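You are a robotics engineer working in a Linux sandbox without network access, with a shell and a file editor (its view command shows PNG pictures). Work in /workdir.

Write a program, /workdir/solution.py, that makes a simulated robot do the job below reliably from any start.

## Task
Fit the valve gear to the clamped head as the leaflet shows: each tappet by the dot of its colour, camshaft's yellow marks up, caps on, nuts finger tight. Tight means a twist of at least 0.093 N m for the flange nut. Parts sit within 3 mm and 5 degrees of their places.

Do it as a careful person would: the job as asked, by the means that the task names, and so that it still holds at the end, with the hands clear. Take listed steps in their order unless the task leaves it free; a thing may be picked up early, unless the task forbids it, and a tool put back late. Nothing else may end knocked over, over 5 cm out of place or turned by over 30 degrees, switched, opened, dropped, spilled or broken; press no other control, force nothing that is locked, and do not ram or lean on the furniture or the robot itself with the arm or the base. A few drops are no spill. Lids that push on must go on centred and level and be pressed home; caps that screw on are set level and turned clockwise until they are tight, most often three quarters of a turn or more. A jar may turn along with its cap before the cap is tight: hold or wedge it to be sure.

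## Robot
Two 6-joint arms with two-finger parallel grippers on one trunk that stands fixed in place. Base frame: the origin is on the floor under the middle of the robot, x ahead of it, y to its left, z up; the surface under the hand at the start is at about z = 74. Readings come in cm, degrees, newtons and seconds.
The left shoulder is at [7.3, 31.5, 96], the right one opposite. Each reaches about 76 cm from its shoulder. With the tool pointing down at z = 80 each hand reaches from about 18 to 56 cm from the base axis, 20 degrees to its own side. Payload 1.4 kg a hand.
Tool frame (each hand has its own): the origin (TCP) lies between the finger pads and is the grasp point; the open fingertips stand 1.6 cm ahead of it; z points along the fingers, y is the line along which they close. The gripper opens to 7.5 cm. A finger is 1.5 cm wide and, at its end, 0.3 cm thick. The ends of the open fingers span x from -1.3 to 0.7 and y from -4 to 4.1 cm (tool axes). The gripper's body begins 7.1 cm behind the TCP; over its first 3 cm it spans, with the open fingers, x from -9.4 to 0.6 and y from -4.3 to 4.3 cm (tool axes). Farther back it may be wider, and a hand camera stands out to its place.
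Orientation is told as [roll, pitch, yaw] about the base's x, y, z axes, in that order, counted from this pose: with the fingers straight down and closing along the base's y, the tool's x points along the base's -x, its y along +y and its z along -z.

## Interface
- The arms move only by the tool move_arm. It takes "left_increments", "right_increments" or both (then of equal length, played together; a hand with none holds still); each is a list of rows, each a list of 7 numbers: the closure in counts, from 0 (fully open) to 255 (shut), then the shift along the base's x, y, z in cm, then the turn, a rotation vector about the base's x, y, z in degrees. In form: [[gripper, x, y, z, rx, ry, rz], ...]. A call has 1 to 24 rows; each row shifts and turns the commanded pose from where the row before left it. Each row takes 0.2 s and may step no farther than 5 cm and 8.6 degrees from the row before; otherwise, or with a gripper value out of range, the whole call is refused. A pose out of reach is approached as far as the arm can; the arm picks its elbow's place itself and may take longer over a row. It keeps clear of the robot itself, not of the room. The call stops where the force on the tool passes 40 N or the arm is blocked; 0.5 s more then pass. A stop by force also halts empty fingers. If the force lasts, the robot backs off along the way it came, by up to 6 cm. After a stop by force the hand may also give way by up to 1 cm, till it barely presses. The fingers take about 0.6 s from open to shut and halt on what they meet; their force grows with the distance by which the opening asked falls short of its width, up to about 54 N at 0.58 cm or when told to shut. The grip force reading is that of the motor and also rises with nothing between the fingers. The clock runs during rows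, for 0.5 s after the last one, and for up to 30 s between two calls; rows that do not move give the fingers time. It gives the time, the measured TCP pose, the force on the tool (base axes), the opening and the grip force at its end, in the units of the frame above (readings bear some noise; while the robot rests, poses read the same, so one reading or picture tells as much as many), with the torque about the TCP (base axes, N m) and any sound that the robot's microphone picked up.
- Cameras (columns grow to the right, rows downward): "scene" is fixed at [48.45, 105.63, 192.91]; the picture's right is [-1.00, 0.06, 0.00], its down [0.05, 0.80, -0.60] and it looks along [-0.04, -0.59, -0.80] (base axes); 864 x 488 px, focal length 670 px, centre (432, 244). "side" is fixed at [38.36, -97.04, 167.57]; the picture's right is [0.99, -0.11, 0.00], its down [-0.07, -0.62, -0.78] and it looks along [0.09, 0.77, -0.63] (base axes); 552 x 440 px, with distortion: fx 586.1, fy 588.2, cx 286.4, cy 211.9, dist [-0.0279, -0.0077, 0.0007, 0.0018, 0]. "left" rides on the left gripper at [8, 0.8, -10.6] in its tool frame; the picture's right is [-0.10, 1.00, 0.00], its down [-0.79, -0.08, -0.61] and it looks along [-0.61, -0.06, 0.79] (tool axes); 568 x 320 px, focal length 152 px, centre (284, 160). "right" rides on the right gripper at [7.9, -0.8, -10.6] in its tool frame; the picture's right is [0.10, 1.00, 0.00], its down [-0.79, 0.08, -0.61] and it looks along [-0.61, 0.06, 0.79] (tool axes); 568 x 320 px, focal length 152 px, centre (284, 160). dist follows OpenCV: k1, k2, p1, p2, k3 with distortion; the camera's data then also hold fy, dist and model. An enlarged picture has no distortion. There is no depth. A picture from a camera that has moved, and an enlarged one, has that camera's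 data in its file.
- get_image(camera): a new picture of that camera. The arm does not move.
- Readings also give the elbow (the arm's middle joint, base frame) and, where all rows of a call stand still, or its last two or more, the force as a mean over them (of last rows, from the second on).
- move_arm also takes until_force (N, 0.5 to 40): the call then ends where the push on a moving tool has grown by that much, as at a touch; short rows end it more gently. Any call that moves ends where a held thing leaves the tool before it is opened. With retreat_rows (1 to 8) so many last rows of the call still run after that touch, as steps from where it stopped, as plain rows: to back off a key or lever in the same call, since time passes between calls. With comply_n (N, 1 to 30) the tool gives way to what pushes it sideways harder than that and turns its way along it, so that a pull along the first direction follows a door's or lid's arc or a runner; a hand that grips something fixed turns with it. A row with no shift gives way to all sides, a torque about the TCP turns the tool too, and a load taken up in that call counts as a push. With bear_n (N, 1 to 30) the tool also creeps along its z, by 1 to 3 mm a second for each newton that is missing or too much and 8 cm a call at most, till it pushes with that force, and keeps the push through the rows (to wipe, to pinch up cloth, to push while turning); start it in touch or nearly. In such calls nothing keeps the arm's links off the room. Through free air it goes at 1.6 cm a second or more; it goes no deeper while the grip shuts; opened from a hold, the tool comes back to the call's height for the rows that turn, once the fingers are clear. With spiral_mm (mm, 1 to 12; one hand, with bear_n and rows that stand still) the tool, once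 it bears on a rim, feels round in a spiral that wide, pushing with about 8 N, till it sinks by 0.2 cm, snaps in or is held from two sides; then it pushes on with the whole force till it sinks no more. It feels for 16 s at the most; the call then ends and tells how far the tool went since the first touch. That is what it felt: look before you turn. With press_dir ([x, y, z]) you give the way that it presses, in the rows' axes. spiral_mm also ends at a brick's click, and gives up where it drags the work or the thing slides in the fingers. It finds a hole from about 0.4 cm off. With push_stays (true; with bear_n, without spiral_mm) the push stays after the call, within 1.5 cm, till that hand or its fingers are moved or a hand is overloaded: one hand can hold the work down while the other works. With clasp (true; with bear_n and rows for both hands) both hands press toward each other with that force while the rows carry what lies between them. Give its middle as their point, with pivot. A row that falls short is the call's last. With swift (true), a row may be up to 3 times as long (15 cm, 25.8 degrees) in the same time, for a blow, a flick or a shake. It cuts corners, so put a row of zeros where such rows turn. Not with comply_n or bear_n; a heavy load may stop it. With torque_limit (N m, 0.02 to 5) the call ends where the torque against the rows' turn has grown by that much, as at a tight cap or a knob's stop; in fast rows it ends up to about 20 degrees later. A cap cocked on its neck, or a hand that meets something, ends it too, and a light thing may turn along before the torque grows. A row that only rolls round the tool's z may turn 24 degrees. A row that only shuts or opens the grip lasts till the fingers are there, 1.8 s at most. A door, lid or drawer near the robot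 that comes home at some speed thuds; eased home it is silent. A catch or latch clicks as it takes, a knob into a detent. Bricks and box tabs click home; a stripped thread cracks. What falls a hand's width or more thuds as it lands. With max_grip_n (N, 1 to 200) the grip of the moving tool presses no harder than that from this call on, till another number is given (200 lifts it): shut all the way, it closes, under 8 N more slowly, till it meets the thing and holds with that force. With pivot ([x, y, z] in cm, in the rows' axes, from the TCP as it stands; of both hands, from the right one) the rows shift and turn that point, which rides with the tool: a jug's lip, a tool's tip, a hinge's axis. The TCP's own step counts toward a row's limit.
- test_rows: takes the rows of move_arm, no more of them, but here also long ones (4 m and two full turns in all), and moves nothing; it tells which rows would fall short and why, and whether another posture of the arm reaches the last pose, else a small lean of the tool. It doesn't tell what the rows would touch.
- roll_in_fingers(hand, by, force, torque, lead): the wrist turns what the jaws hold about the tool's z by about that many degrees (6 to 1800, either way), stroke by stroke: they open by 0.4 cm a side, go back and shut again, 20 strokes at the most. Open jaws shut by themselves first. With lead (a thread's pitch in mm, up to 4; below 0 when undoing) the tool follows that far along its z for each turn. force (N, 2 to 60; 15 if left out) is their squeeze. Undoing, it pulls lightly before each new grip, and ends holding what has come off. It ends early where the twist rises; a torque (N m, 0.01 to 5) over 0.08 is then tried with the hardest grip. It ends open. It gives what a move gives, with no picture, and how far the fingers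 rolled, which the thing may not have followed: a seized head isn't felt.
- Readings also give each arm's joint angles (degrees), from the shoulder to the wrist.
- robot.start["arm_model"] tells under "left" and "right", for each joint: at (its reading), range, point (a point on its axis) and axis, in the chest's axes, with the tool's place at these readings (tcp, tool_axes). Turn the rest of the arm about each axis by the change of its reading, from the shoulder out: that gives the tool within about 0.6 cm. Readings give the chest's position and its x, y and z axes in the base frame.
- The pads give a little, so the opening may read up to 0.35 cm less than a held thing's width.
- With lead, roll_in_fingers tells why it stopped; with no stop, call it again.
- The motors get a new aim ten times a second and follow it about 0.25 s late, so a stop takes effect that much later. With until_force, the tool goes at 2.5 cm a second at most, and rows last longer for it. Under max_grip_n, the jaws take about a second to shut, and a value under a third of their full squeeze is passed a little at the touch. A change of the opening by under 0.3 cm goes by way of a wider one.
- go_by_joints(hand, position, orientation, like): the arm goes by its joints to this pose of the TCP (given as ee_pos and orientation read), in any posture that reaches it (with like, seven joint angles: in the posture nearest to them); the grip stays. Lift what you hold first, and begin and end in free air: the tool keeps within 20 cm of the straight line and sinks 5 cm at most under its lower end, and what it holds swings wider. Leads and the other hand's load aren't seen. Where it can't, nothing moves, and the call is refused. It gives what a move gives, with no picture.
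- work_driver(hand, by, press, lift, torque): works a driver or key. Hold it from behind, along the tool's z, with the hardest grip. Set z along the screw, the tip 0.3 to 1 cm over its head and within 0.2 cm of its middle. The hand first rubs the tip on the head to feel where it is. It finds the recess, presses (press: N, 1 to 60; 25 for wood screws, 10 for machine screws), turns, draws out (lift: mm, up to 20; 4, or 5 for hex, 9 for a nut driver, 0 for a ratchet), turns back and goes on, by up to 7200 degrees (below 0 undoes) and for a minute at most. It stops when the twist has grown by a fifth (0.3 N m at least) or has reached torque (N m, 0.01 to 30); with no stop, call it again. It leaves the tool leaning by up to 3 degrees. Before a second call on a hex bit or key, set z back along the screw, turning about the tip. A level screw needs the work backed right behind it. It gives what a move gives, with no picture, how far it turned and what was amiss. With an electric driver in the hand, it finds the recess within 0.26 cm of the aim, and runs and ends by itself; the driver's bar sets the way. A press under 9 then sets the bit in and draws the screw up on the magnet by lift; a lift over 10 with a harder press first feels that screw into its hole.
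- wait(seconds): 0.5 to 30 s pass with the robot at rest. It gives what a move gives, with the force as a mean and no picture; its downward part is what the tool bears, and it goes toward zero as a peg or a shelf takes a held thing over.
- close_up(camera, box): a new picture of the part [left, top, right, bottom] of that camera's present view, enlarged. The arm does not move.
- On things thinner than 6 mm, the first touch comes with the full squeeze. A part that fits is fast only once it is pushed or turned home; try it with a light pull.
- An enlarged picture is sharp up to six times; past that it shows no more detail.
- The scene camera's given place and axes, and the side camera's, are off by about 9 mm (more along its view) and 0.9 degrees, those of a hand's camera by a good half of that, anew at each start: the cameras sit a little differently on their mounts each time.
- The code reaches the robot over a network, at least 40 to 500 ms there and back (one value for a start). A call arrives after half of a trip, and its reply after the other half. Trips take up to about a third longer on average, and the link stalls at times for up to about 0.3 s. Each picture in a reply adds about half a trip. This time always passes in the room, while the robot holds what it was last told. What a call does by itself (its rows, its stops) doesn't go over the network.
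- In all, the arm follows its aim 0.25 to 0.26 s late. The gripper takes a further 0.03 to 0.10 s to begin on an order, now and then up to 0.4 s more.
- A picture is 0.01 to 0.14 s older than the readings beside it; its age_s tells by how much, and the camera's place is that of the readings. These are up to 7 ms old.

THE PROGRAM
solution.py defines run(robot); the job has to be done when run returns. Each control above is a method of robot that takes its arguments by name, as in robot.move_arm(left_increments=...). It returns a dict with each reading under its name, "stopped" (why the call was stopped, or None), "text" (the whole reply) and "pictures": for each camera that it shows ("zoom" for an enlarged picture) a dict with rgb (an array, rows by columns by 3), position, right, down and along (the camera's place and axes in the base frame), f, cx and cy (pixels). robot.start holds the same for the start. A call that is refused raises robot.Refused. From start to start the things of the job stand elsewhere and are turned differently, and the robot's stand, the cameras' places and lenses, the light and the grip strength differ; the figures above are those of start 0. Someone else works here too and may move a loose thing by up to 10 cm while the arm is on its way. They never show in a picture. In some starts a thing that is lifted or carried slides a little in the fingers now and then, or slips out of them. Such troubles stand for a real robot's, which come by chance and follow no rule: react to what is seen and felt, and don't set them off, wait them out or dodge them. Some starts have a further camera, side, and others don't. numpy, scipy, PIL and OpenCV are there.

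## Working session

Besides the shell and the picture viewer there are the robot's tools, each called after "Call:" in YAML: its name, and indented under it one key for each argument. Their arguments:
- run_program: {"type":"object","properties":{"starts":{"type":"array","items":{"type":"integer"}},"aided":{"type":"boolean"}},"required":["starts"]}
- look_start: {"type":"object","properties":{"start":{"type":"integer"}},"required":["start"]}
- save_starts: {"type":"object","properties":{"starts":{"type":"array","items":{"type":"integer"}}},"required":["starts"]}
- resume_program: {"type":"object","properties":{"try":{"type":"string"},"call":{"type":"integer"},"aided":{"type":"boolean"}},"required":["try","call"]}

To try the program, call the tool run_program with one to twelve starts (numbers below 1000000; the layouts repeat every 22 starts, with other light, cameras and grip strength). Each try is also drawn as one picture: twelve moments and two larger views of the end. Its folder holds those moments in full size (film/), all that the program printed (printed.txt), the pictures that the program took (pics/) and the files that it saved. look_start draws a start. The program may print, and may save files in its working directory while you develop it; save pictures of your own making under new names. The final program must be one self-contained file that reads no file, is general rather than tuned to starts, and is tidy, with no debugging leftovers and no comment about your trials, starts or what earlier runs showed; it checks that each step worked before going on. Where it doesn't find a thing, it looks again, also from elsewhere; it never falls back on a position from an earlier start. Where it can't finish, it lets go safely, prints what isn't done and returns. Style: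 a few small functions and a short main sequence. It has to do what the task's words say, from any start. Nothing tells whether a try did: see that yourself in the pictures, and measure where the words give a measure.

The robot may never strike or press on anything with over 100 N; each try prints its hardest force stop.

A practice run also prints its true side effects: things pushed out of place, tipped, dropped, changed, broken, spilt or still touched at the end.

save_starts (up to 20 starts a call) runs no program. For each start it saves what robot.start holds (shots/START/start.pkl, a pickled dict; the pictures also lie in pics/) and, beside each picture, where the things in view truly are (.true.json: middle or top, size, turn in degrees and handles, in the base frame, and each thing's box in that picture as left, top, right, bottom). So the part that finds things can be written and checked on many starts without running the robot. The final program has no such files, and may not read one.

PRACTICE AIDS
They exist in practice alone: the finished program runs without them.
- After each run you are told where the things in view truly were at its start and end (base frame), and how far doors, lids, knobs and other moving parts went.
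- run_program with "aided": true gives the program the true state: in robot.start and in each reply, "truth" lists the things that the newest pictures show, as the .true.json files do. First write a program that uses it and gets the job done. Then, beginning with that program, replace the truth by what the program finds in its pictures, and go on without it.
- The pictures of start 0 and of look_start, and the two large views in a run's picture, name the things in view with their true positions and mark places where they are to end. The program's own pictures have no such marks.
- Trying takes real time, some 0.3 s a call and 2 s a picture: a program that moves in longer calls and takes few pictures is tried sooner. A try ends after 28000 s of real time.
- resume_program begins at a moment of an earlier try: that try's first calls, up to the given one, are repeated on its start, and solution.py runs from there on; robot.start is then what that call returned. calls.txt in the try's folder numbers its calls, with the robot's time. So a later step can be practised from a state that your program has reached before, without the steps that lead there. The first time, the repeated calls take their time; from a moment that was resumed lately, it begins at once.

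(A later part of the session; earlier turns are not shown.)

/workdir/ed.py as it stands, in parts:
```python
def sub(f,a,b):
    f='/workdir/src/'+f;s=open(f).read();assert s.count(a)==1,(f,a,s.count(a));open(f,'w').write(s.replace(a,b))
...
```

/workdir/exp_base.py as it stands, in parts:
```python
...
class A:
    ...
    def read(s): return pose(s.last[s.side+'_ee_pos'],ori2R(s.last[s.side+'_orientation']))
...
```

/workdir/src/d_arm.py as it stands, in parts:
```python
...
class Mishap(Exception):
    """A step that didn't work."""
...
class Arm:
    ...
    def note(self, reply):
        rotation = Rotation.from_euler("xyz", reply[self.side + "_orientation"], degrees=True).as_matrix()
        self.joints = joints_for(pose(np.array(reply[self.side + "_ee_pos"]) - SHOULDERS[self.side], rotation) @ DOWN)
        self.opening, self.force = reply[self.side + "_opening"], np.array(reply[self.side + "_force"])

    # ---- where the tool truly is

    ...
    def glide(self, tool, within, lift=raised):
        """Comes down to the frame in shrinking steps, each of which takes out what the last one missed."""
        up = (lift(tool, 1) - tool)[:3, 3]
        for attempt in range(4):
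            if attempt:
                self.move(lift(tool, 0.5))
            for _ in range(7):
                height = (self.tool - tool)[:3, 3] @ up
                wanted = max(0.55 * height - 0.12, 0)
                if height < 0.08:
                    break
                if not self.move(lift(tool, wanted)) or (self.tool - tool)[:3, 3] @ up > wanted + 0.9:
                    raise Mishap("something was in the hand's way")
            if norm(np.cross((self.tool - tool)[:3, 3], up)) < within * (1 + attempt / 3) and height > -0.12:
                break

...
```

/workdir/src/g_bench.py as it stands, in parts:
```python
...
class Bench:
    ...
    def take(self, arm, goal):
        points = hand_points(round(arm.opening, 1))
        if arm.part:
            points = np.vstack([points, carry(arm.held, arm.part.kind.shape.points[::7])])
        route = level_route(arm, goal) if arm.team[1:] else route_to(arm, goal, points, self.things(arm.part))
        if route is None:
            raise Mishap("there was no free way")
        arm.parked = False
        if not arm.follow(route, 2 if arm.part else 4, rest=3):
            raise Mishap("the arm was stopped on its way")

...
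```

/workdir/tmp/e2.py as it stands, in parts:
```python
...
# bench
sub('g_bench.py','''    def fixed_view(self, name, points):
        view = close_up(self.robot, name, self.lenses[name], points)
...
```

```bash
cd /workdir && grep -B6 -A6 'meet the other arm' runs/03[46]_*/log.txt | cut -c1-250; grep -B8 -A8 'passed its limit' runs/036_*/log.txt | cut -c1-250
```

```text
runs/036_start72/log.txt-597 934s  PICK left camshaft lie 0 [-16.97   0.09   3.84  -0.09   0.15  -0.05] firm lean 29 [-38.  17. 140.  -8.   1.  55.]
runs/036_start72/log.txt-597 934s  PICK right camshaft lie 0 [-16.97   0.09   3.84  -0.09   0.15  -0.05] firm lean 25 [ 48.  30. 119.  12. -15. -47.]
runs/036_start72/log.txt-601 943s   measure True [-0.05 -0.22 -0.1  -0.1  -0.71 -0.14] 0.80 lie 0 rival 0.00
runs/036_start72/log.txt-603 945s   measure True [ 0.04  0.04 -0.01  0.21  0.64  0.15] 0.81 lie 0 rival 0.00
runs/036_start72/log.txt-609 954s   glide  6 [-0.06 -0.02 -0.06]
runs/036_start72/log.txt-612 959s   measure True [ 0.08  0.59  0.2   0.08 -0.05  0.3 ] 0.84 lie 0 rival 0.00
runs/036_start72/log.txt:613 961s !! None ['right hand out of reach, approached as far as the arm can: row 4 (row 4: the arm would meet the other arm; short by 0.5 cm and 0.0 degrees)']
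runs/036_start72/log.txt-614 961s   measure True [ 0.15 -0.11  0.    0.04  0.11 -0.19] 0.86 lie 0 rival 0.00
runs/036_start72/log.txt:616 964s !! None ['right hand out of reach, approached as far as the arm can: row 2 (row 2: the arm would meet the other arm; short by 0.4 cm and 0.0 degrees)']
runs/036_start72/log.txt-629 982s   glide  15 [-0.19 -0.06  0.18]
runs/036_start72/log.txt-631 986s   picked  [3.13, 3.13]
runs/036_start72/log.txt-631 986s  FIT 0 [ 33.  46.  72.  40.  -9. -62.]
runs/036_start72/log.txt-634 990s   bearings deck [-0.12 -0.21 -0.16]
runs/036_start72/log.txt-636 990s   refit  [ 0.01  0.04  0.03 -0.11 -0.82  0.5 ] 0.81 0.81 open [3.13, 3.13]
runs/036_start72/log.txt-641 999s   glide  5 [ 0.08  0.12 -0.05]
runs/036_start72/log.txt-1175 1891s   bearings deck [ 0.02 -0.    0.06]
runs/036_start72/log.txt-1176 1891s   seen [   0.01    0.02    0.53    0.46   -0.34 -151.59] 0.82
runs/036_start72/log.txt-1194 1934s   bearings deck [-0.02 -0.03  0.04]
runs/036_start72/log.txt-1195 1934s   seen [  -0.01    0.01    0.42    0.73   -0.58 -150.46] 0.84
runs/036_start72/log.txt-1211 1973s   bearings deck [-0.02  0.    0.03]
runs/036_start72/log.txt-1212 1973s   seen [   0.01    0.02    0.28    0.64    0.01 -150.8 ] 0.87
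runs/036_start72/log.txt-1228 2013s   bearings deck [-0.    0.07  0.01]
runs/036_start72/log.txt-1229 2013s   seen [   0.01    0.01    0.15    0.52   -0.56 -151.1 ] 0.85
runs/036_start72/log.txt:1251 2054s !! stopped in row 1 (left hand): the force on the tool passed its limit at 40 N (the readings are from after the stop); the commanded pose is now the measured one ['stopped in row 1 (left hand): the force on the to
runs/036_start72/log.txt-1260 2070s   bearings deck [-0.01 -0.03  0.04]
runs/036_start72/log.txt-1261 2070s   seen [   0.02    0.02    0.03    0.46   -0.41 -150.89] 0.84
runs/036_start72/log.txt-1266 2079s   let go at [ -2.74   0.19  12.94   0.83   0.96 153.21] 1.3 [0.14, 0.09, 0.61]
runs/036_start72/log.txt-1270 2084s   bearings deck [-0.12 -0.19  0.13]
runs/036_start72/log.txt-1271 2084s   seen [ -0.02  -0.02   0.02  -0.37   0.03 166.76] 0.80
runs/036_start72/log.txt-1271 2084s   fitted 
runs/036_start72/log.txt-1271 2084s DONE nut at x = -2.7, y = 0 real 2144 cpu 164
runs/036_start72/log.txt-1271 2084s SEAT nut at x = 2.7, y = -19.5
--
runs/036_start84/log.txt-248 376s ## black tappet at x = 0, y = 11.9: no hand could reach one
runs/036_start84/log.txt-249 395s  PICK left black tappet lie 0 [ 25.96  27.    -0.14   0.     0.   170.  ] loose lean 58 [-18.  89.  23.  12.  -1.  -4.]
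runs/036_start84/log.txt-254 425s   measure True [-0.5   0.55  0.11  0.    0.   -0.  ] 0.74 lie 0 rival 0.74
runs/036_start84/log.txt-254 425s   picked RAISED [4.51]
runs/036_start84/log.txt-254 425s ## black tappet at x = 0, y = 11.9: it stood differently from how it had seemed
runs/036_start84/log.txt-255 429s  PICK left black tappet lie 0 [ 26.36  26.38  -0.03   0.     0.   170.  ] loose lean 59 [-18.  90.  23.  11.  -7.  29.]
runs/036_start84/log.txt-258 452s   measure True [ 0.05  0.09 -0.03  0.    0.   -0.  ] 0.70 lie 0 rival 0.70
runs/036_start84/log.txt-260 455s   measure True [-0.13 -0.29  0.07  0.    0.   -0.  ] 0.69 lie 0 rival 0.00
runs/036_start84/log.txt:268 466s !! stopped in row 3 (left hand): the force on the tool passed its limit at 40 N (the readings are from after the stop); the commanded pose is now the measured one ['stopped in row 3 (left hand): the force on the tool
runs/036_start84/log.txt-268 466s   glide RAISED 8 [-0.02  0.07 -0.15] [ 4.5 -2.   0.2] [-18.09  90.26  22.52  10.99  -6.79  28.95]
runs/036_start84/log.txt-268 466s   picked RAISED [4.51]
runs/036_start84/log.txt-268 466s ## black tappet at x = 0, y = 11.9: something was in the hand's way
runs/036_start84/log.txt-269 468s  PICK left black tappet lie 0 [ 26.47  26.57   0.01   0.     0.   170.  ] loose lean 59 [-19.  90.  23.  11.  -5.  28.]
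runs/036_start84/log.txt-272 489s   measure True [-0.1   0.16 -0.03  0.    0.    0.  ] 0.71 lie 0 rival 0.74
runs/036_start84/log.txt-274 493s   measure True [-0.07 -0.37 -0.07  0.    0.   -0.  ] 0.71 lie 0 rival 0.00
runs/036_start84/log.txt-285 509s   glide  11 [-0.06 -0.09  0.01]
runs/036_start84/log.txt-286 510s   picked RAISED [0.0]
```

```bash
cd /workdir && cat > tmp/e1.py <<'EOF'
from ed import *
sub('d_arm.py','''        self.opening, self.force = reply[self.side + "_opening"], np.array(reply[self.side + "_force"])
''','''        self.opening, self.force = reply[self.side + "_opening"], np.array(reply[self.side + "_force"])
        self.stopped = reply.get("stopped")
''')
sub('d_arm.py','''raise Mishap("something was in the hand's way")''','''raise Mishap(self.stopped or "something was in the hand's way")''')
sub('g_bench.py','''raise Mishap("the arm was stopped on its way")''','''raise Mishap(arm.stopped)''')
EOF
PYTHONPATH=. python3 tmp/e1.py && grep -n "stopped" src/*.py && python3 mk.py && python3 -c "import ast;ast.parse(open('solution.py').read())" && tail -15 solution.py && rm -rf tmp/src_041 && cp -r src tmp/src_041; df -h /workdir | tail -1; du -sh runs
```

```text
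src/d_arm.py:54:        self.stopped = reply.get("stopped")
src/d_arm.py:149:                arm.aim = arm.joints + arm.bend(arm.joints, -arm.force) if reply["stopped"] or "bear_n" in how else own[-1]
src/d_arm.py:150:            if reply["stopped"]:
src/d_arm.py:198:                    raise Mishap(self.stopped or "something was in the hand's way")
src/g_bench.py:55:            raise Mishap(arm.stopped)
                set_down_here(arm)
            bench.park(arm)
    print("Not done: " + "; ".join(seat.name for seat in seats) if seats else "The valve gear is fitted.")


_job=run
main=None

class _Globals:
    def __getattr__(s,k): return _job if k=='run' else globals()[k]
    def __setattr__(s,k,v): globals()[k]=v
def run(robot):
    import sys;sys.path.insert(0,'/workdir')
    import trace_job
    trace_job.traced(robot,_Globals(),main)
/dev/vda        252G  7.4G   74G  10% /
5.7G	runs
```

Call:
run_program:
  starts: [132,133,134,135,136,137,138,139,140,141,142,143]

```text
start 132: the program ran to its end; ended at 3376 s after 1862 calls; force stops 2, the hardest at 40 N; side effects: none; picture: runs/041_start132/film.png
truly, at the start (base frame, cm): camshaft middle [36.5, 14.3, 77.9], turned -90.0 degrees; silver tappet middle [42.5, 37.2, 75.3], turned -37.0 degrees; black tappet middle [37.6, 45.9, 75.3], turned 142.0 degrees; black tappet middle [57.1, 41.0, 75.3], turned -111.0 degrees; silver tappet middle [39.4, 60.6, 75.3], turned 156.0 degrees; silver tappet middle [60.7, 47.3, 75.3], turned -120.0 degrees; black tappet middle [52.9, 50.7, 75.3], turned -57.0 degrees; black tappet middle [63.4, 56.7, 75.3], turned -175.0 degrees; silver tappet middle [66.3, 33.5, 75.3], turned 94.0 degrees; camshaft cap middle [58.1, -14.3, 75.0], turned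 -135.0 degrees; camshaft cap middle [56.6, -26.6, 75.0], turned -51.0 degrees; camshaft cap middle [67.2, -26.9, 75.0], turned 100.0 degrees; flange nut middle [31.6, -6.9, 74.7], turned -83.0 degrees; flange nut middle [50.6, -14.8, 74.7], turned -23.0 degrees; flange nut middle [39.9, -12.5, 74.7], turned 158.0 degrees; flange nut middle [41.8, -19.6, 74.7], turned 83.0 degrees
truly, at the end (base frame, cm): camshaft middle [53.5, 14.3, 85.0], turned -90.0 degrees; silver tappet middle [53.5, 17.6, 81.7], turned -38.0 degrees; black tappet middle [53.5, 8.3, 81.7], turned 12.0 degrees; black tappet middle [53.5, 21.7, 81.7], turned -131.0 degrees; silver tappet middle [53.5, -1.0, 81.7], turned 16.0 degrees; silver tappet middle [53.5, 12.4, 81.7], turned 173.0 degrees; black tappet middle [53.5, 3.1, 81.7], turned -107.0 degrees; black tappet middle [53.5, 26.9, 81.7], turned 174.0 degrees; silver tappet middle [53.5, 31.0, 81.7], turned -117.0 degrees; camshaft cap middle [53.5, 34.5, 86.0], turned 90.0 degrees; camshaft cap middle [53.5, 15.0, 86.0], turned 91.0 degrees; camshaft cap middle [53.5, -4.5, 86.0], turned 89.0 degrees; flange nut middle [50.8, 15.0, 87.6], turned 32.0 degrees; flange nut middle [50.8, -4.5, 87.6], turned 53.0 degrees; flange nut middle [56.2, 15.0, 87.6], turned -117.0 degrees; flange nut middle [56.2, -4.5, 87.6], turned 23.0 degrees
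243 black tappet at x = 0, y = 11.9: it stood differently from how it had seemed
464 silver tappet at x = 0, y = 16: stopped in row 1 (left hand): the force on the tool passed its limit at 40 N (the readings are from after the stop); the commanded pose is now the measured one
1862 The valve gear is fitted.

start 133: the program ran to its end; ended at 3132 s after 1683 calls; force stops 0; side effects: none; picture: runs/041_start133/film.png
truly, at the start (base frame, cm): camshaft middle [26.5, -0.7, 77.9], turned -90.0 degrees; silver tappet middle [27.0, 26.5, 75.3], turned -16.0 degrees; black tappet middle [37.2, 45.1, 75.3], turned 73.0 degrees; black tappet middle [45.6, 25.0, 75.3], turned -95.0 degrees; silver tappet middle [32.0, 34.4, 75.3], turned -74.0 degrees; silver tappet middle [47.6, 36.1, 75.3], turned -65.0 degrees; black tappet middle [37.8, 29.8, 75.3], turned -94.0 degrees; black tappet middle [55.8, 30.7, 75.3], turned 73.0 degrees; silver tappet middle [56.8, 20.6, 75.3], turned -159.0 degrees; camshaft cap middle [45.2, -36.0, 75.0], turned -16.0 degrees; camshaft cap middle [61.0, -29.6, 75.0], turned -145.0 degrees; camshaft cap middle [51.4, -44.5, 75.0], turned 6.0 degrees; flange nut middle [25.3, -27.6, 74.7], turned 5.0 degrees; flange nut middle [37.5, -31.3, 74.7], turned 115.0 degrees; flange nut middle [29.0, -33.1, 74.7], turned 139.0 degrees; flange nut middle [37.6, -38.5, 74.7], turned -179.0 degrees
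truly, at the end (base frame, cm): camshaft middle [43.5, -0.6, 85.0], turned -90.0 degrees; silver tappet middle [43.5, -16.0, 81.7], turned -137.0 degrees; black tappet middle [43.5, -11.9, 81.7], turned 58.0 degrees; black tappet middle [43.5, 11.9, 81.7], turned 44.0 degrees; silver tappet middle [43.5, 2.6, 81.7], turned -56.0 degrees; silver tappet middle [43.5, -2.6, 81.7], turned -165.0 degrees; black tappet middle [43.5, 6.7, 81.7], turned 166.0 degrees; black tappet middle [43.5, -6.7, 81.7], turned 66.0 degrees; silver tappet middle [43.5, 16.0, 81.7], turned 143.0 degrees; camshaft cap middle [43.5, -19.5, 86.0], turned -91.0 degrees; camshaft cap middle [43.5, 19.5, 86.0], turned 90.0 degrees; camshaft cap middle [43.5, 0.0, 86.0], turned 90.0 degrees; flange nut middle [46.2, 19.5, 87.6], turned 135.0 degrees; flange nut middle [46.2, -19.5, 87.6], turned -167.0 degrees; flange nut middle [40.8, -19.5, 87.6], turned -118.0 degrees; flange nut middle [40.8, 0.0, 87.6], turned -106.0 degrees
114 black tappet at x = 0, y = -11.9: it wasn't where it had been seen
1683 The valve gear is fitted.

start 134: the program ran to its end; ended at 2236 s after 953 calls; force stops 0; side effects: none; picture: runs/041_start134/film.png
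truly, at the start (base frame, cm): camshaft middle [21.5, -0.7, 77.9], turned -90.0 degrees; silver tappet middle [29.7, 25.0, 75.3], turned -82.0 degrees; black tappet middle [19.3, 32.4, 75.3], turned -162.0 degrees; black tappet middle [40.4, 24.4, 75.3], turned -138.0 degrees; silver tappet middle [28.1, 33.7, 75.3], turned -81.0 degrees; silver tappet middle [43.0, 36.6, 75.3], turned -154.0 degrees; black tappet middle [23.9, 25.6, 75.3], turned 142.0 degrees; black tappet middle [44.2, 43.7, 75.3], turned 27.0 degrees; silver tappet middle [49.1, 24.8, 75.3], turned 94.0 degrees; camshaft cap middle [50.1, -25.0, 75.0], turned -127.0 degrees; camshaft cap middle [53.6, -38.2, 75.0], turned -107.0 degrees; camshaft cap middle [51.5, -50.8, 75.0], turned -2.0 degrees; flange nut middle [27.0, -27.3, 74.7], turned 50.0 degrees; flange nut middle [35.6, -27.4, 74.7], turned 30.0 degrees; flange nut middle [18.9, -33.6, 74.7], turned 18.0 degrees; flange nut middle [43.4, -37.5, 74.7], turned 89.0 degrees
truly, at the end (base frame, cm): camshaft middle [27.2, 31.2, 76.0], turned -90.0 degrees; silver tappet middle [38.5, 16.0, 81.7], turned 68.0 degrees; black tappet middle [38.5, 11.9, 81.7], turned 70.0 degrees; black tappet middle [38.5, 6.7, 81.7], turned -178.0 degrees; silver tappet middle [38.5, 2.6, 81.7], turned -21.0 degrees; silver tappet middle [38.5, -16.0, 81.7], turned 135.0 degrees; black tappet middle [38.5, -6.7, 81.7], turned -179.0 degrees; black tappet middle [38.5, -11.9, 81.7], turned -74.0 degrees; silver tappet middle [38.5, -2.6, 81.7], turned -66.0 degrees; camshaft cap middle [50.1, -25.0, 75.0], turned -127.0 degrees; camshaft cap middle [53.6, -38.2, 75.0], turned -107.0 degrees; camshaft cap middle [51.5, -50.8, 75.0], turned -2.0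 degrees; flange nut middle [27.0, -27.3, 74.7], turned 50.0 degrees; flange nut middle [35.6, -27.4, 74.7], turned 30.0 degrees; flange nut middle [18.9, -33.6, 74.7], turned 18.0 degrees; flange nut middle [43.4, -37.5, 74.7], turned 89.0 degrees
279 silver tappet at x = 0, y = -16: stopped in row 10 (left hand): the held thing left the tool; the commanded pose is now the measured one
476 camshaft at x = 0, y = 0: stopped in row 1 (left hand): the held thing left the tool; the commanded pose is now the measured one
502 camshaft at x = 0, y = 0: none was found
527 camshaft at x = 0, y = 0: none was found
552 camshaft at x = 0, y = 0: none was found
577 camshaft at x = 0, y = 0: none was found
602 camshaft at x = 0, y = 0: none was found
627 camshaft at x = 0, y = 0: none was found
652 camshaft at x = 0, y = 0: none was found
677 camshaft at x = 0, y = 0: none was found
702 camshaft at x = 0, y = 0: none was found
727 camshaft at x = 0, y = 0: none was found
752 camshaft at x = 0, y = 0: none was found
777 camshaft at x = 0, y = 0: none was found
802 camshaft at x = 0, y = 0: none was found
827 camshaft at x = 0, y = 0: none was found
852 camshaft at x = 0, y = 0: none was found
877 camshaft at x = 0, y = 0: none was found
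902 camshaft at x = 0, y = 0: none was found
927 camshaft at x = 0, y = 0: none was found
952 camshaft at x = 0, y = 0: none was found
953 Not done: camshaft at x = 0, y = 0; cap at x = 0, y = 0; cap at x = 0, y = -19.5; cap at x = 0, y = 19.5; nut at x = 2.7, y = 0; nut at x = -2.7, y = 0; nut at x = 2.7, y = -19.5; nut at x = -2.7, y = -19.5; nut at x = 2.7, y = 19.5; nut at x = -2.7, y = 19.5

start 135: the program ran to its end; ended at 2872 s after 1635 calls; force stops 0; side effects: none; picture: runs/041_start135/film.png
truly, at the start (base frame, cm): camshaft middle [26.5, -25.7, 77.9], turned -90.0 degrees; silver tappet middle [20.2, -10.4, 75.3], turned 142.0 degrees; black tappet middle [28.6, 8.3, 75.3], turned -95.0 degrees; black tappet middle [43.4, 0.8, 75.3], turned -85.0 degrees; silver tappet middle [22.2, 9.9, 75.3], turned 74.0 degrees; silver tappet middle [46.9, 9.3, 75.3], turned -174.0 degrees; black tappet middle [35.4, -0.5, 75.3], turned -87.0 degrees; black tappet middle [51.4, 4.2, 75.3], turned 81.0 degrees; silver tappet middle [53.8, -8.7, 75.3], turned 177.0 degrees; camshaft cap middle [62.5, -45.1, 75.0], turned -109.0 degrees; camshaft cap middle [53.4, -57.0, 75.0], turned -102.0 degrees; camshaft cap middle [47.1, -72.9, 75.0], turned 152.0 degrees; flange nut middle [41.8, -50.6, 74.7], turned -66.0 degrees; flange nut middle [34.8, -51.4, 74.7], turned -89.0 degrees; flange nut middle [38.6, -62.2, 74.7], turned -129.0 degrees; flange nut middle [32.8, -59.8, 74.7], turned 156.0 degrees
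truly, at the end (base frame, cm): camshaft middle [43.5, -25.8, 85.0], turned -90.0 degrees; silver tappet middle [43.5, -9.0, 81.7], turned 51.0 degrees; black tappet middle [43.5, -36.9, 81.7], turned -175.0 degrees; black tappet middle [43.5, -18.3, 81.7], turned -105.0 degrees; silver tappet middle [43.5, -41.0, 81.7], turned 175.0 degrees; silver tappet middle [43.5, -27.6, 81.7], turned -78.0 degrees; black tappet middle [43.5, -31.7, 81.7], turned 33.0 degrees; black tappet middle [43.5, -13.1, 81.7], turned 111.0 degrees; silver tappet middle [43.5, -22.4, 81.7], turned -103.0 degrees; camshaft cap middle [43.5, -44.5, 86.0], turned -91.0 degrees; camshaft cap middle [43.5, -25.0, 86.0], turned -90.0 degrees; camshaft cap middle [43.5, -5.5, 86.0], turned 90.0 degrees; flange nut middle [40.8, -5.5, 87.6], turned 87.0 degrees; flange nut middle [46.2, -44.5, 87.6], turned 36.0 degrees; flange nut middle [46.2, -5.5, 87.6], turned -8.0 degrees; flange nut middle [46.2, -25.0, 87.6], turned -117.0 degrees
1635 The valve gear is fitted.

start 136: the program ran to its end; ended at 3758 s after 2163 calls; force stops 1, the hardest at 40 N; side effects: none; picture: runs/041_start136/film.png
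truly, at the start (base frame, cm): camshaft middle [28.3, 9.1, 76.0], turned -96.0 degrees; silver tappet middle [33.1, 36.5, 75.3], turned -20.0 degrees; black tappet middle [43.4, 50.7, 75.3], turned 46.0 degrees; black tappet middle [52.2, 35.0, 75.3], turned -90.0 degrees; silver tappet middle [50.4, 48.7, 75.3], turned -114.0 degrees; silver tappet middle [52.2, 41.4, 75.3], turned -90.0 degrees; black tappet middle [45.6, 38.2, 75.3], turned 117.0 degrees; black tappet middle [57.6, 42.7, 75.3], turned -67.0 degrees; silver tappet middle [63.2, 35.4, 75.3], turned 170.0 degrees; camshaft cap middle [63.6, -24.3, 75.0], turned 133.0 degrees; camshaft cap middle [57.0, -30.0, 75.0], turned -94.0 degrees; camshaft cap middle [53.6, -42.1, 75.0], turned -179.0 degrees; flange nut middle [43.2, -14.2, 74.7], turned -110.0 degrees; flange nut middle [50.5, -19.5, 74.7], turned 97.0 degrees; flange nut middle [39.7, -28.5, 74.7], turned 165.0 degrees; flange nut middle [47.0, -30.0, 74.7], turned -63.0 degrees
truly, at the end (base frame, cm): camshaft middle [53.5, 4.4, 85.0], turned -90.0 degrees; silver tappet middle [53.5, 2.4, 81.7], turned 20.0 degrees; black tappet middle [53.5, -1.7, 81.7], turned -64.0 degrees; black tappet middle [53.5, 16.9, 81.7], turned -111.0 degrees; silver tappet middle [53.5, 21.0, 81.7], turned -154.0 degrees; silver tappet middle [53.5, 7.6, 81.7], turned -110.0 degrees; black tappet middle [53.5, 11.7, 81.7], turned 87.0 degrees; black tappet middle [53.5, -6.9, 81.7], turned -119.0 degrees; silver tappet middle [53.5, -11.0, 81.7], turned 111.0 degrees; camshaft cap middle [53.6, -14.5, 86.0], turned 90.0 degrees; camshaft cap middle [53.5, 5.0, 86.0], turned -91.0 degrees; camshaft cap middle [53.5, 24.5, 86.0], turned -90.0 degrees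; flange nut middle [56.2, 5.0, 87.6], turned -158.0 degrees; flange nut middle [50.8, 24.5, 87.6], turned 10.0 degrees; flange nut middle [50.8, -14.5, 87.6], turned -165.0 degrees; flange nut middle [50.8, 5.0, 87.6], turned 31.0 degrees
658 cap at x = 0, y = -19.5: it wasn't where it had been seen
716 cap at x = 0, y = 19.5: it wasn't where it had been seen
855 cap at x = 0, y = 19.5: none was found
861 cap at x = 0, y = 19.5: it stood differently from how it had seemed
2163 The valve gear is fitted.

start 137: the program ran to its end; ended at 3736 s after 1817 calls; force stops 0; side effects: none; picture: runs/041_start137/film.png
truly, at the start (base frame, cm): camshaft middle [26.5, 4.3, 77.9], turned -90.0 degrees; silver tappet middle [24.1, 32.1, 75.3], turned 28.0 degrees; black tappet middle [30.9, 46.8, 75.3], turned 34.0 degrees; black tappet middle [44.7, 38.2, 75.3], turned 73.0 degrees; silver tappet middle [32.2, 40.4, 75.3], turned -80.0 degrees; silver tappet middle [54.1, 48.8, 75.3], turned -156.0 degrees; black tappet middle [30.5, 31.4, 75.3], turned -98.0 degrees; black tappet middle [67.9, 33.2, 75.3], turned 131.0 degrees; silver tappet middle [53.3, 34.3, 75.3], turned 73.0 degrees; camshaft cap middle [49.5, -25.1, 75.0], turned -74.0 degrees; camshaft cap middle [47.7, -36.4, 75.0], turned -76.0 degrees; camshaft cap middle [59.8, -40.0, 75.0], turned 120.0 degrees; flange nut middle [21.6, -20.3, 74.7], turned -173.0 degrees; flange nut middle [37.5, -26.8, 74.7], turned -116.0 degrees; flange nut middle [32.9, -17.5, 74.7], turned -8.0 degrees; flange nut middle [33.3, -30.4, 74.7], turned -164.0 degrees
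truly, at the end (base frame, cm): camshaft middle [43.5, 4.4, 85.0], turned -90.0 degrees; silver tappet middle [43.5, 21.0, 81.7], turned -123.0 degrees; black tappet middle [43.5, -1.7, 81.7], turned -25.0 degrees; black tappet middle [43.5, -6.9, 81.7], turned 63.0 degrees; silver tappet middle [43.5, 7.6, 81.7], turned 0.0 degrees; silver tappet middle [43.5, 2.4, 81.7], turned 94.0 degrees; black tappet middle [43.5, 11.7, 81.7], turned -68.0 degrees; black tappet middle [43.5, 16.9, 81.7], turned 163.0 degrees; silver tappet middle [43.5, -11.0, 81.7], turned -7.0 degrees; camshaft cap middle [43.5, 5.0, 86.0], turned -90.0 degrees; camshaft cap middle [43.5, -14.5, 86.0], turned -90.0 degrees; camshaft cap middle [43.5, 24.5, 86.0], turned 90.0 degrees; flange nut middle [46.2, 24.5, 87.6], turned 161.0 degrees; flange nut middle [40.8, 5.0, 87.6], turned -1.0 degrees; flange nut middle [40.8, 24.5, 87.6], turned 103.0 degrees; flange nut middle [40.8, -14.5, 87.6], turned -41.0 degrees
161 black tappet at x = 0, y = -6.7: it wasn't where it had been seen
658 cap at x = 0, y = 19.5: stopped in row 24 (right hand): the held thing left the tool; the commanded pose is now the measured one
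682 cap at x = 0, y = 19.5: it stood differently from how it had seemed
950 nut at x = -2.7, y = 0: it stood differently from how it had seemed
954 nut at x = -2.7, y = 0: it wasn't where it had been seen
1817 The valve gear is fitted.

start 138: the program ran to its end; ended at 3281 s after 1901 calls; force stops 0; side effects: none; picture: runs/041_start138/film.png
truly, at the start (base frame, cm): camshaft middle [36.5, -0.7, 77.9], turned -90.0 degrees; silver tappet middle [39.5, 25.9, 75.3], turned 163.0 degrees; black tappet middle [39.2, 42.0, 75.3], turned 112.0 degrees; black tappet middle [60.0, 26.4, 75.3], turned 111.0 degrees; silver tappet middle [55.3, 35.7, 75.3], turned 41.0 degrees; silver tappet middle [49.6, 45.0, 75.3], turned 152.0 degrees; black tappet middle [48.9, 33.9, 75.3], turned 24.0 degrees; black tappet middle [61.2, 46.0, 75.3], turned 143.0 degrees; silver tappet middle [66.1, 37.0, 75.3], turned 25.0 degrees; camshaft cap middle [63.6, -26.1, 75.0], turned -24.0 degrees; camshaft cap middle [66.0, -36.2, 75.0], turned 113.0 degrees; camshaft cap middle [55.7, -41.8, 75.0], turned 110.0 degrees; flange nut middle [31.5, -16.3, 74.7], turned -84.0 degrees; flange nut middle [37.9, -28.7, 74.7], turned -96.0 degrees; flange nut middle [41.0, -36.5, 74.7], turned -22.0 degrees; flange nut middle [58.7, -34.4, 74.7], turned 11.0 degrees
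truly, at the end (base frame, cm): camshaft middle [53.5, -0.6, 85.0], turned -90.0 degrees; silver tappet middle [53.5, -16.0, 81.7], turned 64.0 degrees; black tappet middle [53.5, 6.7, 81.7], turned 91.0 degrees; black tappet middle [53.5, 11.9, 81.7], turned -120.0 degrees; silver tappet middle [53.5, 2.6, 81.7], turned -149.0 degrees; silver tappet middle [53.5, -2.6, 81.7], turned -157.0 degrees; black tappet middle [53.5, -6.7, 81.7], turned -66.0 degrees; black tappet middle [53.5, -11.9, 81.7], turned 83.0 degrees; silver tappet middle [53.5, 16.0, 81.7], turned 55.0 degrees; camshaft cap middle [53.5, 19.5, 86.0], turned 89.0 degrees; camshaft cap middle [53.5, -19.5, 86.0], turned 91.0 degrees; camshaft cap middle [53.5, 0.0, 86.0], turned 90.0 degrees; flange nut middle [56.2, 0.0, 87.6], turned -40.0 degrees; flange nut middle [56.2, 19.5, 87.6], turned -52.0 degrees; flange nut middle [50.8, -19.5, 87.6], turned -32.0 degrees; flange nut middle [56.2, -19.5, 87.6], turned 28.0 degrees
179 black tappet at x = 0, y = 6.7: it wasn't where it had been seen
511 camshaft at x = 0, y = 0: something was in the hand's way
529 camshaft at x = 0, y = 0: something was in the hand's way
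550 camshaft at x = 0, y = 0: something was in the hand's way
1901 The valve gear is fitted.

start 139: the program ran to its end; ended at 3515 s after 1914 calls; force stops 1, the hardest at 40 N; side effects: none; picture: runs/041_start139/film.png
truly, at the start (base frame, cm): camshaft middle [36.5, 4.3, 77.9], turned -90.0 degrees; silver tappet middle [32.2, 37.4, 75.3], turned -98.0 degrees; black tappet middle [40.8, 31.1, 75.3], turned -87.0 degrees; black tappet middle [65.4, 16.8, 75.3], turned 53.0 degrees; silver tappet middle [34.1, 44.7, 75.3], turned -89.0 degrees; silver tappet middle [53.1, 49.6, 75.3], turned -121.0 degrees; black tappet middle [41.4, 40.0, 75.3], turned -121.0 degrees; black tappet middle [71.7, 39.5, 75.3], turned -157.0 degrees; silver tappet middle [64.2, 29.8, 75.3], turned -13.0 degrees; camshaft cap middle [61.1, -22.4, 75.0], turned -56.0 degrees; camshaft cap middle [66.7, -33.7, 75.0], turned -24.0 degrees; camshaft cap middle [56.3, -42.5, 75.0], turned 142.0 degrees; flange nut middle [41.9, -16.9, 74.7], turned 18.0 degrees; flange nut middle [37.9, -22.8, 74.7], turned -90.0 degrees; flange nut middle [45.4, -25.0, 74.7], turned -132.0 degrees; flange nut middle [54.7, -22.5, 74.7], turned -58.0 degrees
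truly, at the end (base frame, cm): camshaft middle [53.5, 4.3, 85.0], turned -90.0 degrees; silver tappet middle [53.5, 7.6, 81.7], turned -81.0 degrees; black tappet middle [53.5, -1.7, 81.7], turned -177.0 degrees; black tappet middle [53.5, 16.9, 81.7], turned 13.0 degrees; silver tappet middle [53.5, 2.4, 81.7], turned 82.0 degrees; silver tappet middle [53.5, -11.0, 81.7], turned 139.0 degrees; black tappet middle [53.5, -6.9, 81.7], turned -111.0 degrees; black tappet middle [53.5, 11.7, 81.7], turned -167.0 degrees; silver tappet middle [53.5, 21.0, 81.7], turned 117.0 degrees; camshaft cap middle [53.5, -14.5, 86.0], turned -90.0 degrees; camshaft cap middle [53.5, 24.5, 86.0], turned -90.0 degrees; camshaft cap middle [53.6, 5.0, 86.0], turned 90.0 degrees; flange nut middle [50.8, 5.0, 87.6], turned 51.0 degrees; flange nut middle [56.2, 5.0, 87.6], turned -98.0 degrees; flange nut middle [50.8, -14.5, 87.6], turned -79.0 degrees; flange nut middle [50.8, 24.5, 87.6], turned 101.0 degrees
178 black tappet at x = 0, y = 6.7: it stood differently from how it had seemed
688 cap at x = 0, y = 19.5: it wasn't where it had been seen
1914 The valve gear is fitted.

start 140: the program ran to its end; ended at 3135 s after 1771 calls; force stops 0; side effects: none; picture: runs/041_start140/film.png
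truly, at the start (base frame, cm): camshaft middle [31.5, -0.7, 77.9], turned -90.0 degrees; silver tappet middle [31.7, 26.2, 75.3], turned 145.0 degrees; black tappet middle [31.6, 36.2, 75.3], turned 18.0 degrees; black tappet middle [46.8, 26.8, 75.3], turned -106.0 degrees; silver tappet middle [28.7, 44.7, 75.3], turned -150.0 degrees; silver tappet middle [57.5, 38.3, 75.3], turned -67.0 degrees; black tappet middle [50.0, 37.2, 75.3], turned -67.0 degrees; black tappet middle [49.0, 48.5, 75.3], turned -125.0 degrees; silver tappet middle [52.5, 30.7, 75.3], turned -101.0 degrees; camshaft cap middle [62.7, -25.7, 75.0], turned 2.0 degrees; camshaft cap middle [68.3, -35.4, 75.0], turned -78.0 degrees; camshaft cap middle [46.2, -38.6, 75.0], turned 117.0 degrees; flange nut middle [27.8, -28.5, 74.7], turned -69.0 degrees; flange nut middle [34.7, -26.8, 74.7], turned 144.0 degrees; flange nut middle [35.0, -31.8, 74.7], turned 91.0 degrees; flange nut middle [39.6, -33.3, 74.7], turned 41.0 degrees
truly, at the end (base frame, cm): camshaft middle [48.5, -0.8, 85.0], turned -90.0 degrees; silver tappet middle [48.5, -16.0, 81.7], turned 25.0 degrees; black tappet middle [48.5, 6.7, 81.7], turned 59.0 degrees; black tappet middle [48.5, 11.9, 81.7], turned 164.0 degrees; silver tappet middle [48.5, 2.6, 81.7], turned -161.0 degrees; silver tappet middle [48.5, 16.0, 81.7], turned -157.0 degrees; black tappet middle [48.5, -6.7, 81.7], turned -77.0 degrees; black tappet middle [48.5, -11.9, 81.7], turned 146.0 degrees; silver tappet middle [48.5, -2.6, 81.7], turned 9.0 degrees; camshaft cap middle [48.5, 19.5, 86.0], turned 91.0 degrees; camshaft cap middle [48.5, -19.5, 86.0], turned -91.0 degrees; camshaft cap middle [48.5, 0.1, 86.0], turned 90.0 degrees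; flange nut middle [51.2, 19.5, 87.6], turned 16.0 degrees; flange nut middle [45.8, 19.5, 87.6], turned -166.0 degrees; flange nut middle [45.8, -19.5, 87.6], turned 104.0 degrees; flange nut middle [51.2, -19.5, 87.6], turned 77.0 degrees
398 silver tappet at x = 0, y = -2.6: it wouldn't go in
464 silver tappet at x = 0, y = 2.6: it slipped
1771 The valve gear is fitted.

start 141: the program ran to its end; ended at 3128 s after 1757 calls; force stops 0; side effects: none; picture: runs/041_start141/film.png
truly, at the start (base frame, cm): camshaft middle [26.5, -0.7, 77.9], turned -90.0 degrees; silver tappet middle [32.2, 21.1, 75.3], turned 8.0 degrees; black tappet middle [26.1, 43.0, 75.3], turned -89.0 degrees; black tappet middle [40.5, 29.9, 75.3], turned 174.0 degrees; silver tappet middle [37.1, 35.5, 75.3], turned 13.0 degrees; silver tappet middle [45.8, 38.9, 75.3], turned -103.0 degrees; black tappet middle [28.9, 29.2, 75.3], turned -115.0 degrees; black tappet middle [43.3, 46.2, 75.3], turned -38.0 degrees; silver tappet middle [53.7, 37.2, 75.3], turned 123.0 degrees; camshaft cap middle [56.8, -28.5, 75.0], turned -52.0 degrees; camshaft cap middle [60.0, -35.6, 75.0], turned -104.0 degrees; camshaft cap middle [51.1, -50.3, 75.0], turned 68.0 degrees; flange nut middle [44.0, -33.9, 74.7], turned -158.0 degrees; flange nut middle [49.7, -29.9, 74.7], turned 163.0 degrees; flange nut middle [21.8, -35.6, 74.7], turned -85.0 degrees; flange nut middle [28.1, -28.6, 74.7], turned 43.0 degrees
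truly, at the end (base frame, cm): camshaft middle [43.5, -0.8, 85.0], turned -90.0 degrees; silver tappet middle [43.5, 16.0, 81.7], turned 158.0 degrees; black tappet middle [43.5, 6.7, 81.7], turned -78.0 degrees; black tappet middle [43.5, -6.7, 81.7], turned 84.0 degrees; silver tappet middle [43.5, 2.6, 81.7], turned 13.0 degrees; silver tappet middle [43.5, -2.6, 81.7], turned -174.0 degrees; black tappet middle [43.5, 11.9, 81.7], turned 115.0 degrees; black tappet middle [43.5, -11.9, 81.7], turned -48.0 degrees; silver tappet middle [43.5, -16.0, 81.7], turned 93.0 degrees; camshaft cap middle [43.5, 19.5, 86.0], turned 89.0 degrees; camshaft cap middle [43.5, -19.5, 86.0], turned -91.0 degrees; camshaft cap middle [43.5, 0.0, 86.0], turned 90.0 degrees; flange nut middle [40.8, 0.0, 87.6], turned -60.0 degrees; flange nut middle [40.8, -19.5, 87.6], turned -93.0 degrees; flange nut middle [40.8, 19.5, 87.6], turned 29.0 degrees; flange nut middle [46.2, 0.0, 87.6], turned 102.0 degrees
591 cap at x = 0, y = -19.5: stopped in row 8 (right hand): the held thing left the tool; the commanded pose is now the measured one
1757 The valve gear is fitted.

start 142: the program ran to its end; ended at 4056 s after 2183 calls; force stops 0; side effects: none; picture: runs/041_start142/film.png
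truly, at the start (base frame, cm): camshaft middle [41.5, -0.7, 77.9], turned -90.0 degrees; silver tappet middle [35.9, 13.9, 75.3], turned 128.0 degrees; black tappet middle [38.7, 32.5, 75.3], turned 177.0 degrees; black tappet middle [55.8, 29.0, 75.3], turned -69.0 degrees; silver tappet middle [50.3, 44.7, 75.3], turned -166.0 degrees; silver tappet middle [43.7, 31.1, 75.3], turned -177.0 degrees; black tappet middle [39.2, 25.4, 75.3], turned -95.0 degrees; black tappet middle [70.6, 39.1, 75.3], turned -67.0 degrees; silver tappet middle [66.9, 23.7, 75.3], turned 139.0 degrees; camshaft cap middle [67.8, -28.1, 75.0], turned -21.0 degrees; camshaft cap middle [72.6, -45.2, 75.0], turned 19.0 degrees; camshaft cap middle [54.6, -52.5, 75.0], turned -84.0 degrees; flange nut middle [43.8, -29.1, 74.7], turned 88.0 degrees; flange nut middle [40.3, -29.7, 74.7], turned -170.0 degrees; flange nut middle [55.8, -26.9, 74.7], turned -34.0 degrees; flange nut middle [45.5, -38.4, 74.7], turned -62.0 degrees
truly, at the end (base frame, cm): camshaft middle [58.5, -0.7, 85.0], turned -90.0 degrees; silver tappet middle [58.5, -16.0, 81.7], turned 57.0 degrees; black tappet middle [58.5, -11.9, 81.7], turned 106.0 degrees; black tappet middle [58.5, -6.7, 81.7], turned -80.0 degrees; silver tappet middle [58.5, 2.6, 81.7], turned 144.0 degrees; silver tappet middle [58.5, -2.6, 81.7], turned 114.0 degrees; black tappet middle [58.5, 6.7, 81.7], turned -45.0 degrees; black tappet middle [58.5, 11.9, 81.7], turned -98.0 degrees; silver tappet middle [58.5, 16.0, 81.7], turned -172.0 degrees; camshaft cap middle [58.5, -19.5, 86.0], turned -90.0 degrees; camshaft cap middle [58.5, 19.5, 86.0], turned 90.0 degrees; camshaft cap middle [58.5, 0.0, 86.0], turned -89.0 degrees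; flange nut middle [55.8, -19.5, 87.6], turned 89.0 degrees; flange nut middle [61.2, 19.5, 87.6], turned -132.0 degrees; flange nut middle [55.8, 19.5, 87.6], turned 69.0 degrees; flange nut middle [61.2, -19.5, 87.6], turned 0.0 degrees
2183 The valve gear is fitted.

start 143: the program ran to its end; ended at 1939 s after 903 calls; force stops 0; side effects: none; picture: runs/041_start143/film.png
truly, at the start (base frame, cm): camshaft middle [31.5, -20.7, 77.9], turned -90.0 degrees; silver tappet middle [25.6, 3.6, 75.3], turned 38.0 degrees; black tappet middle [34.0, 14.4, 75.3], turned 10.0 degrees; black tappet middle [48.1, 7.8, 75.3], turned -27.0 degrees; silver tappet middle [48.3, 26.0, 75.3], turned 23.0 degrees; silver tappet middle [43.4, 15.5, 75.3], turned 125.0 degrees; black tappet middle [36.6, 8.4, 75.3], turned 171.0 degrees; black tappet middle [52.3, 15.7, 75.3], turned 16.0 degrees; silver tappet middle [58.4, 7.1, 75.3], turned 36.0 degrees; camshaft cap middle [66.8, -51.5, 75.0], turned 168.0 degrees; camshaft cap middle [57.8, -53.2, 75.0], turned 103.0 degrees; camshaft cap middle [54.7, -59.8, 75.0], turned -82.0 degrees; flange nut middle [47.9, -49.4, 74.7], turned 165.0 degrees; flange nut middle [51.0, -45.6, 74.7], turned -64.0 degrees; flange nut middle [29.4, -54.0, 74.7], turned 175.0 degrees; flange nut middle [41.9, -44.5, 74.7], turned -15.0 degrees
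truly, at the end (base frame, cm): camshaft middle [48.5, -20.8, 85.0], turned -90.0 degrees; silver tappet middle [48.5, -36.0, 81.7], turned 28.0 degrees; black tappet middle [48.5, -26.7, 81.7], turned -40.0 degrees; black tappet middle [48.5, -13.3, 81.7], turned -47.0 degrees; silver tappet middle [48.5, -17.4, 81.7], turned -97.0 degrees; silver tappet middle [48.5, -22.6, 81.7], turned 165.0 degrees; black tappet middle [48.5, -31.9, 81.7], turned 81.0 degrees; black tappet middle [48.5, -8.1, 81.7], turned -4.0 degrees; silver tappet middle [48.5, -4.0, 81.7], turned -24.0 degrees; camshaft cap middle [66.9, -51.5, 75.0], turned 169.0 degrees; camshaft cap middle [48.6, -19.9, 86.0], turned 90.0 degrees; camshaft cap middle [48.5, -39.5, 86.0], turned -89.0 degrees; flange nut middle [47.9, -49.4, 74.7], turned 165.0 degrees; flange nut middle [51.0, -45.6, 74.7], turned -64.0 degrees; flange nut middle [29.4, -54.0, 74.7], turned 175.0 degrees; flange nut middle [41.9, -44.5, 74.7], turned -15.0 degrees
621 cap at x = 0, y = 19.5: the fingers didn't close on it properly
636 cap at x = 0, y = 19.5: the fingers didn't close on it properly
650 cap at x = 0, y = 19.5: the fingers didn't close on it properly
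667 cap at x = 0, y = 19.5: the fingers didn't close on it properly
681 cap at x = 0, y = 19.5: the fingers didn't close on it properly
694 cap at x = 0, y = 19.5: the fingers didn't close on it properly
710 cap at x = 0, y = 19.5: the fingers didn't close on it properly
724 cap at x = 0, y = 19.5: the fingers didn't close on it properly
739 cap at x = 0, y = 19.5: the fingers didn't close on it properly
753 cap at x = 0, y = 19.5: the fingers didn't close on it properly
769 cap at x = 0, y = 19.5: the fingers didn't close on it properly
783 cap at x = 0, y = 19.5: the fingers didn't close on it properly
798 cap at x = 0, y = 19.5: the fingers didn't close on it properly
813 cap at x = 0, y = 19.5: the fingers didn't close on it properly
827 cap at x = 0, y = 19.5: the fingers didn't close on it properly
842 cap at x = 0, y = 19.5: the fingers didn't close on it properly
856 cap at x = 0, y = 19.5: the fingers didn't close on it properly
872 cap at x = 0, y = 19.5: the fingers didn't close on it properly
887 cap at x = 0, y = 19.5: the fingers didn't close on it properly
901 cap at x = 0, y = 19.5: the fingers didn't close on it properly
903 Not done: cap at x = 0, y = 19.5; nut at x = 2.7, y = 0; nut at x = -2.7, y = 0; nut at x = 2.7, y = -19.5; nut at x = -2.7, y = -19.5; nut at x = 2.7, y = 19.5; nut at x = -2.7, y = 19.5
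```

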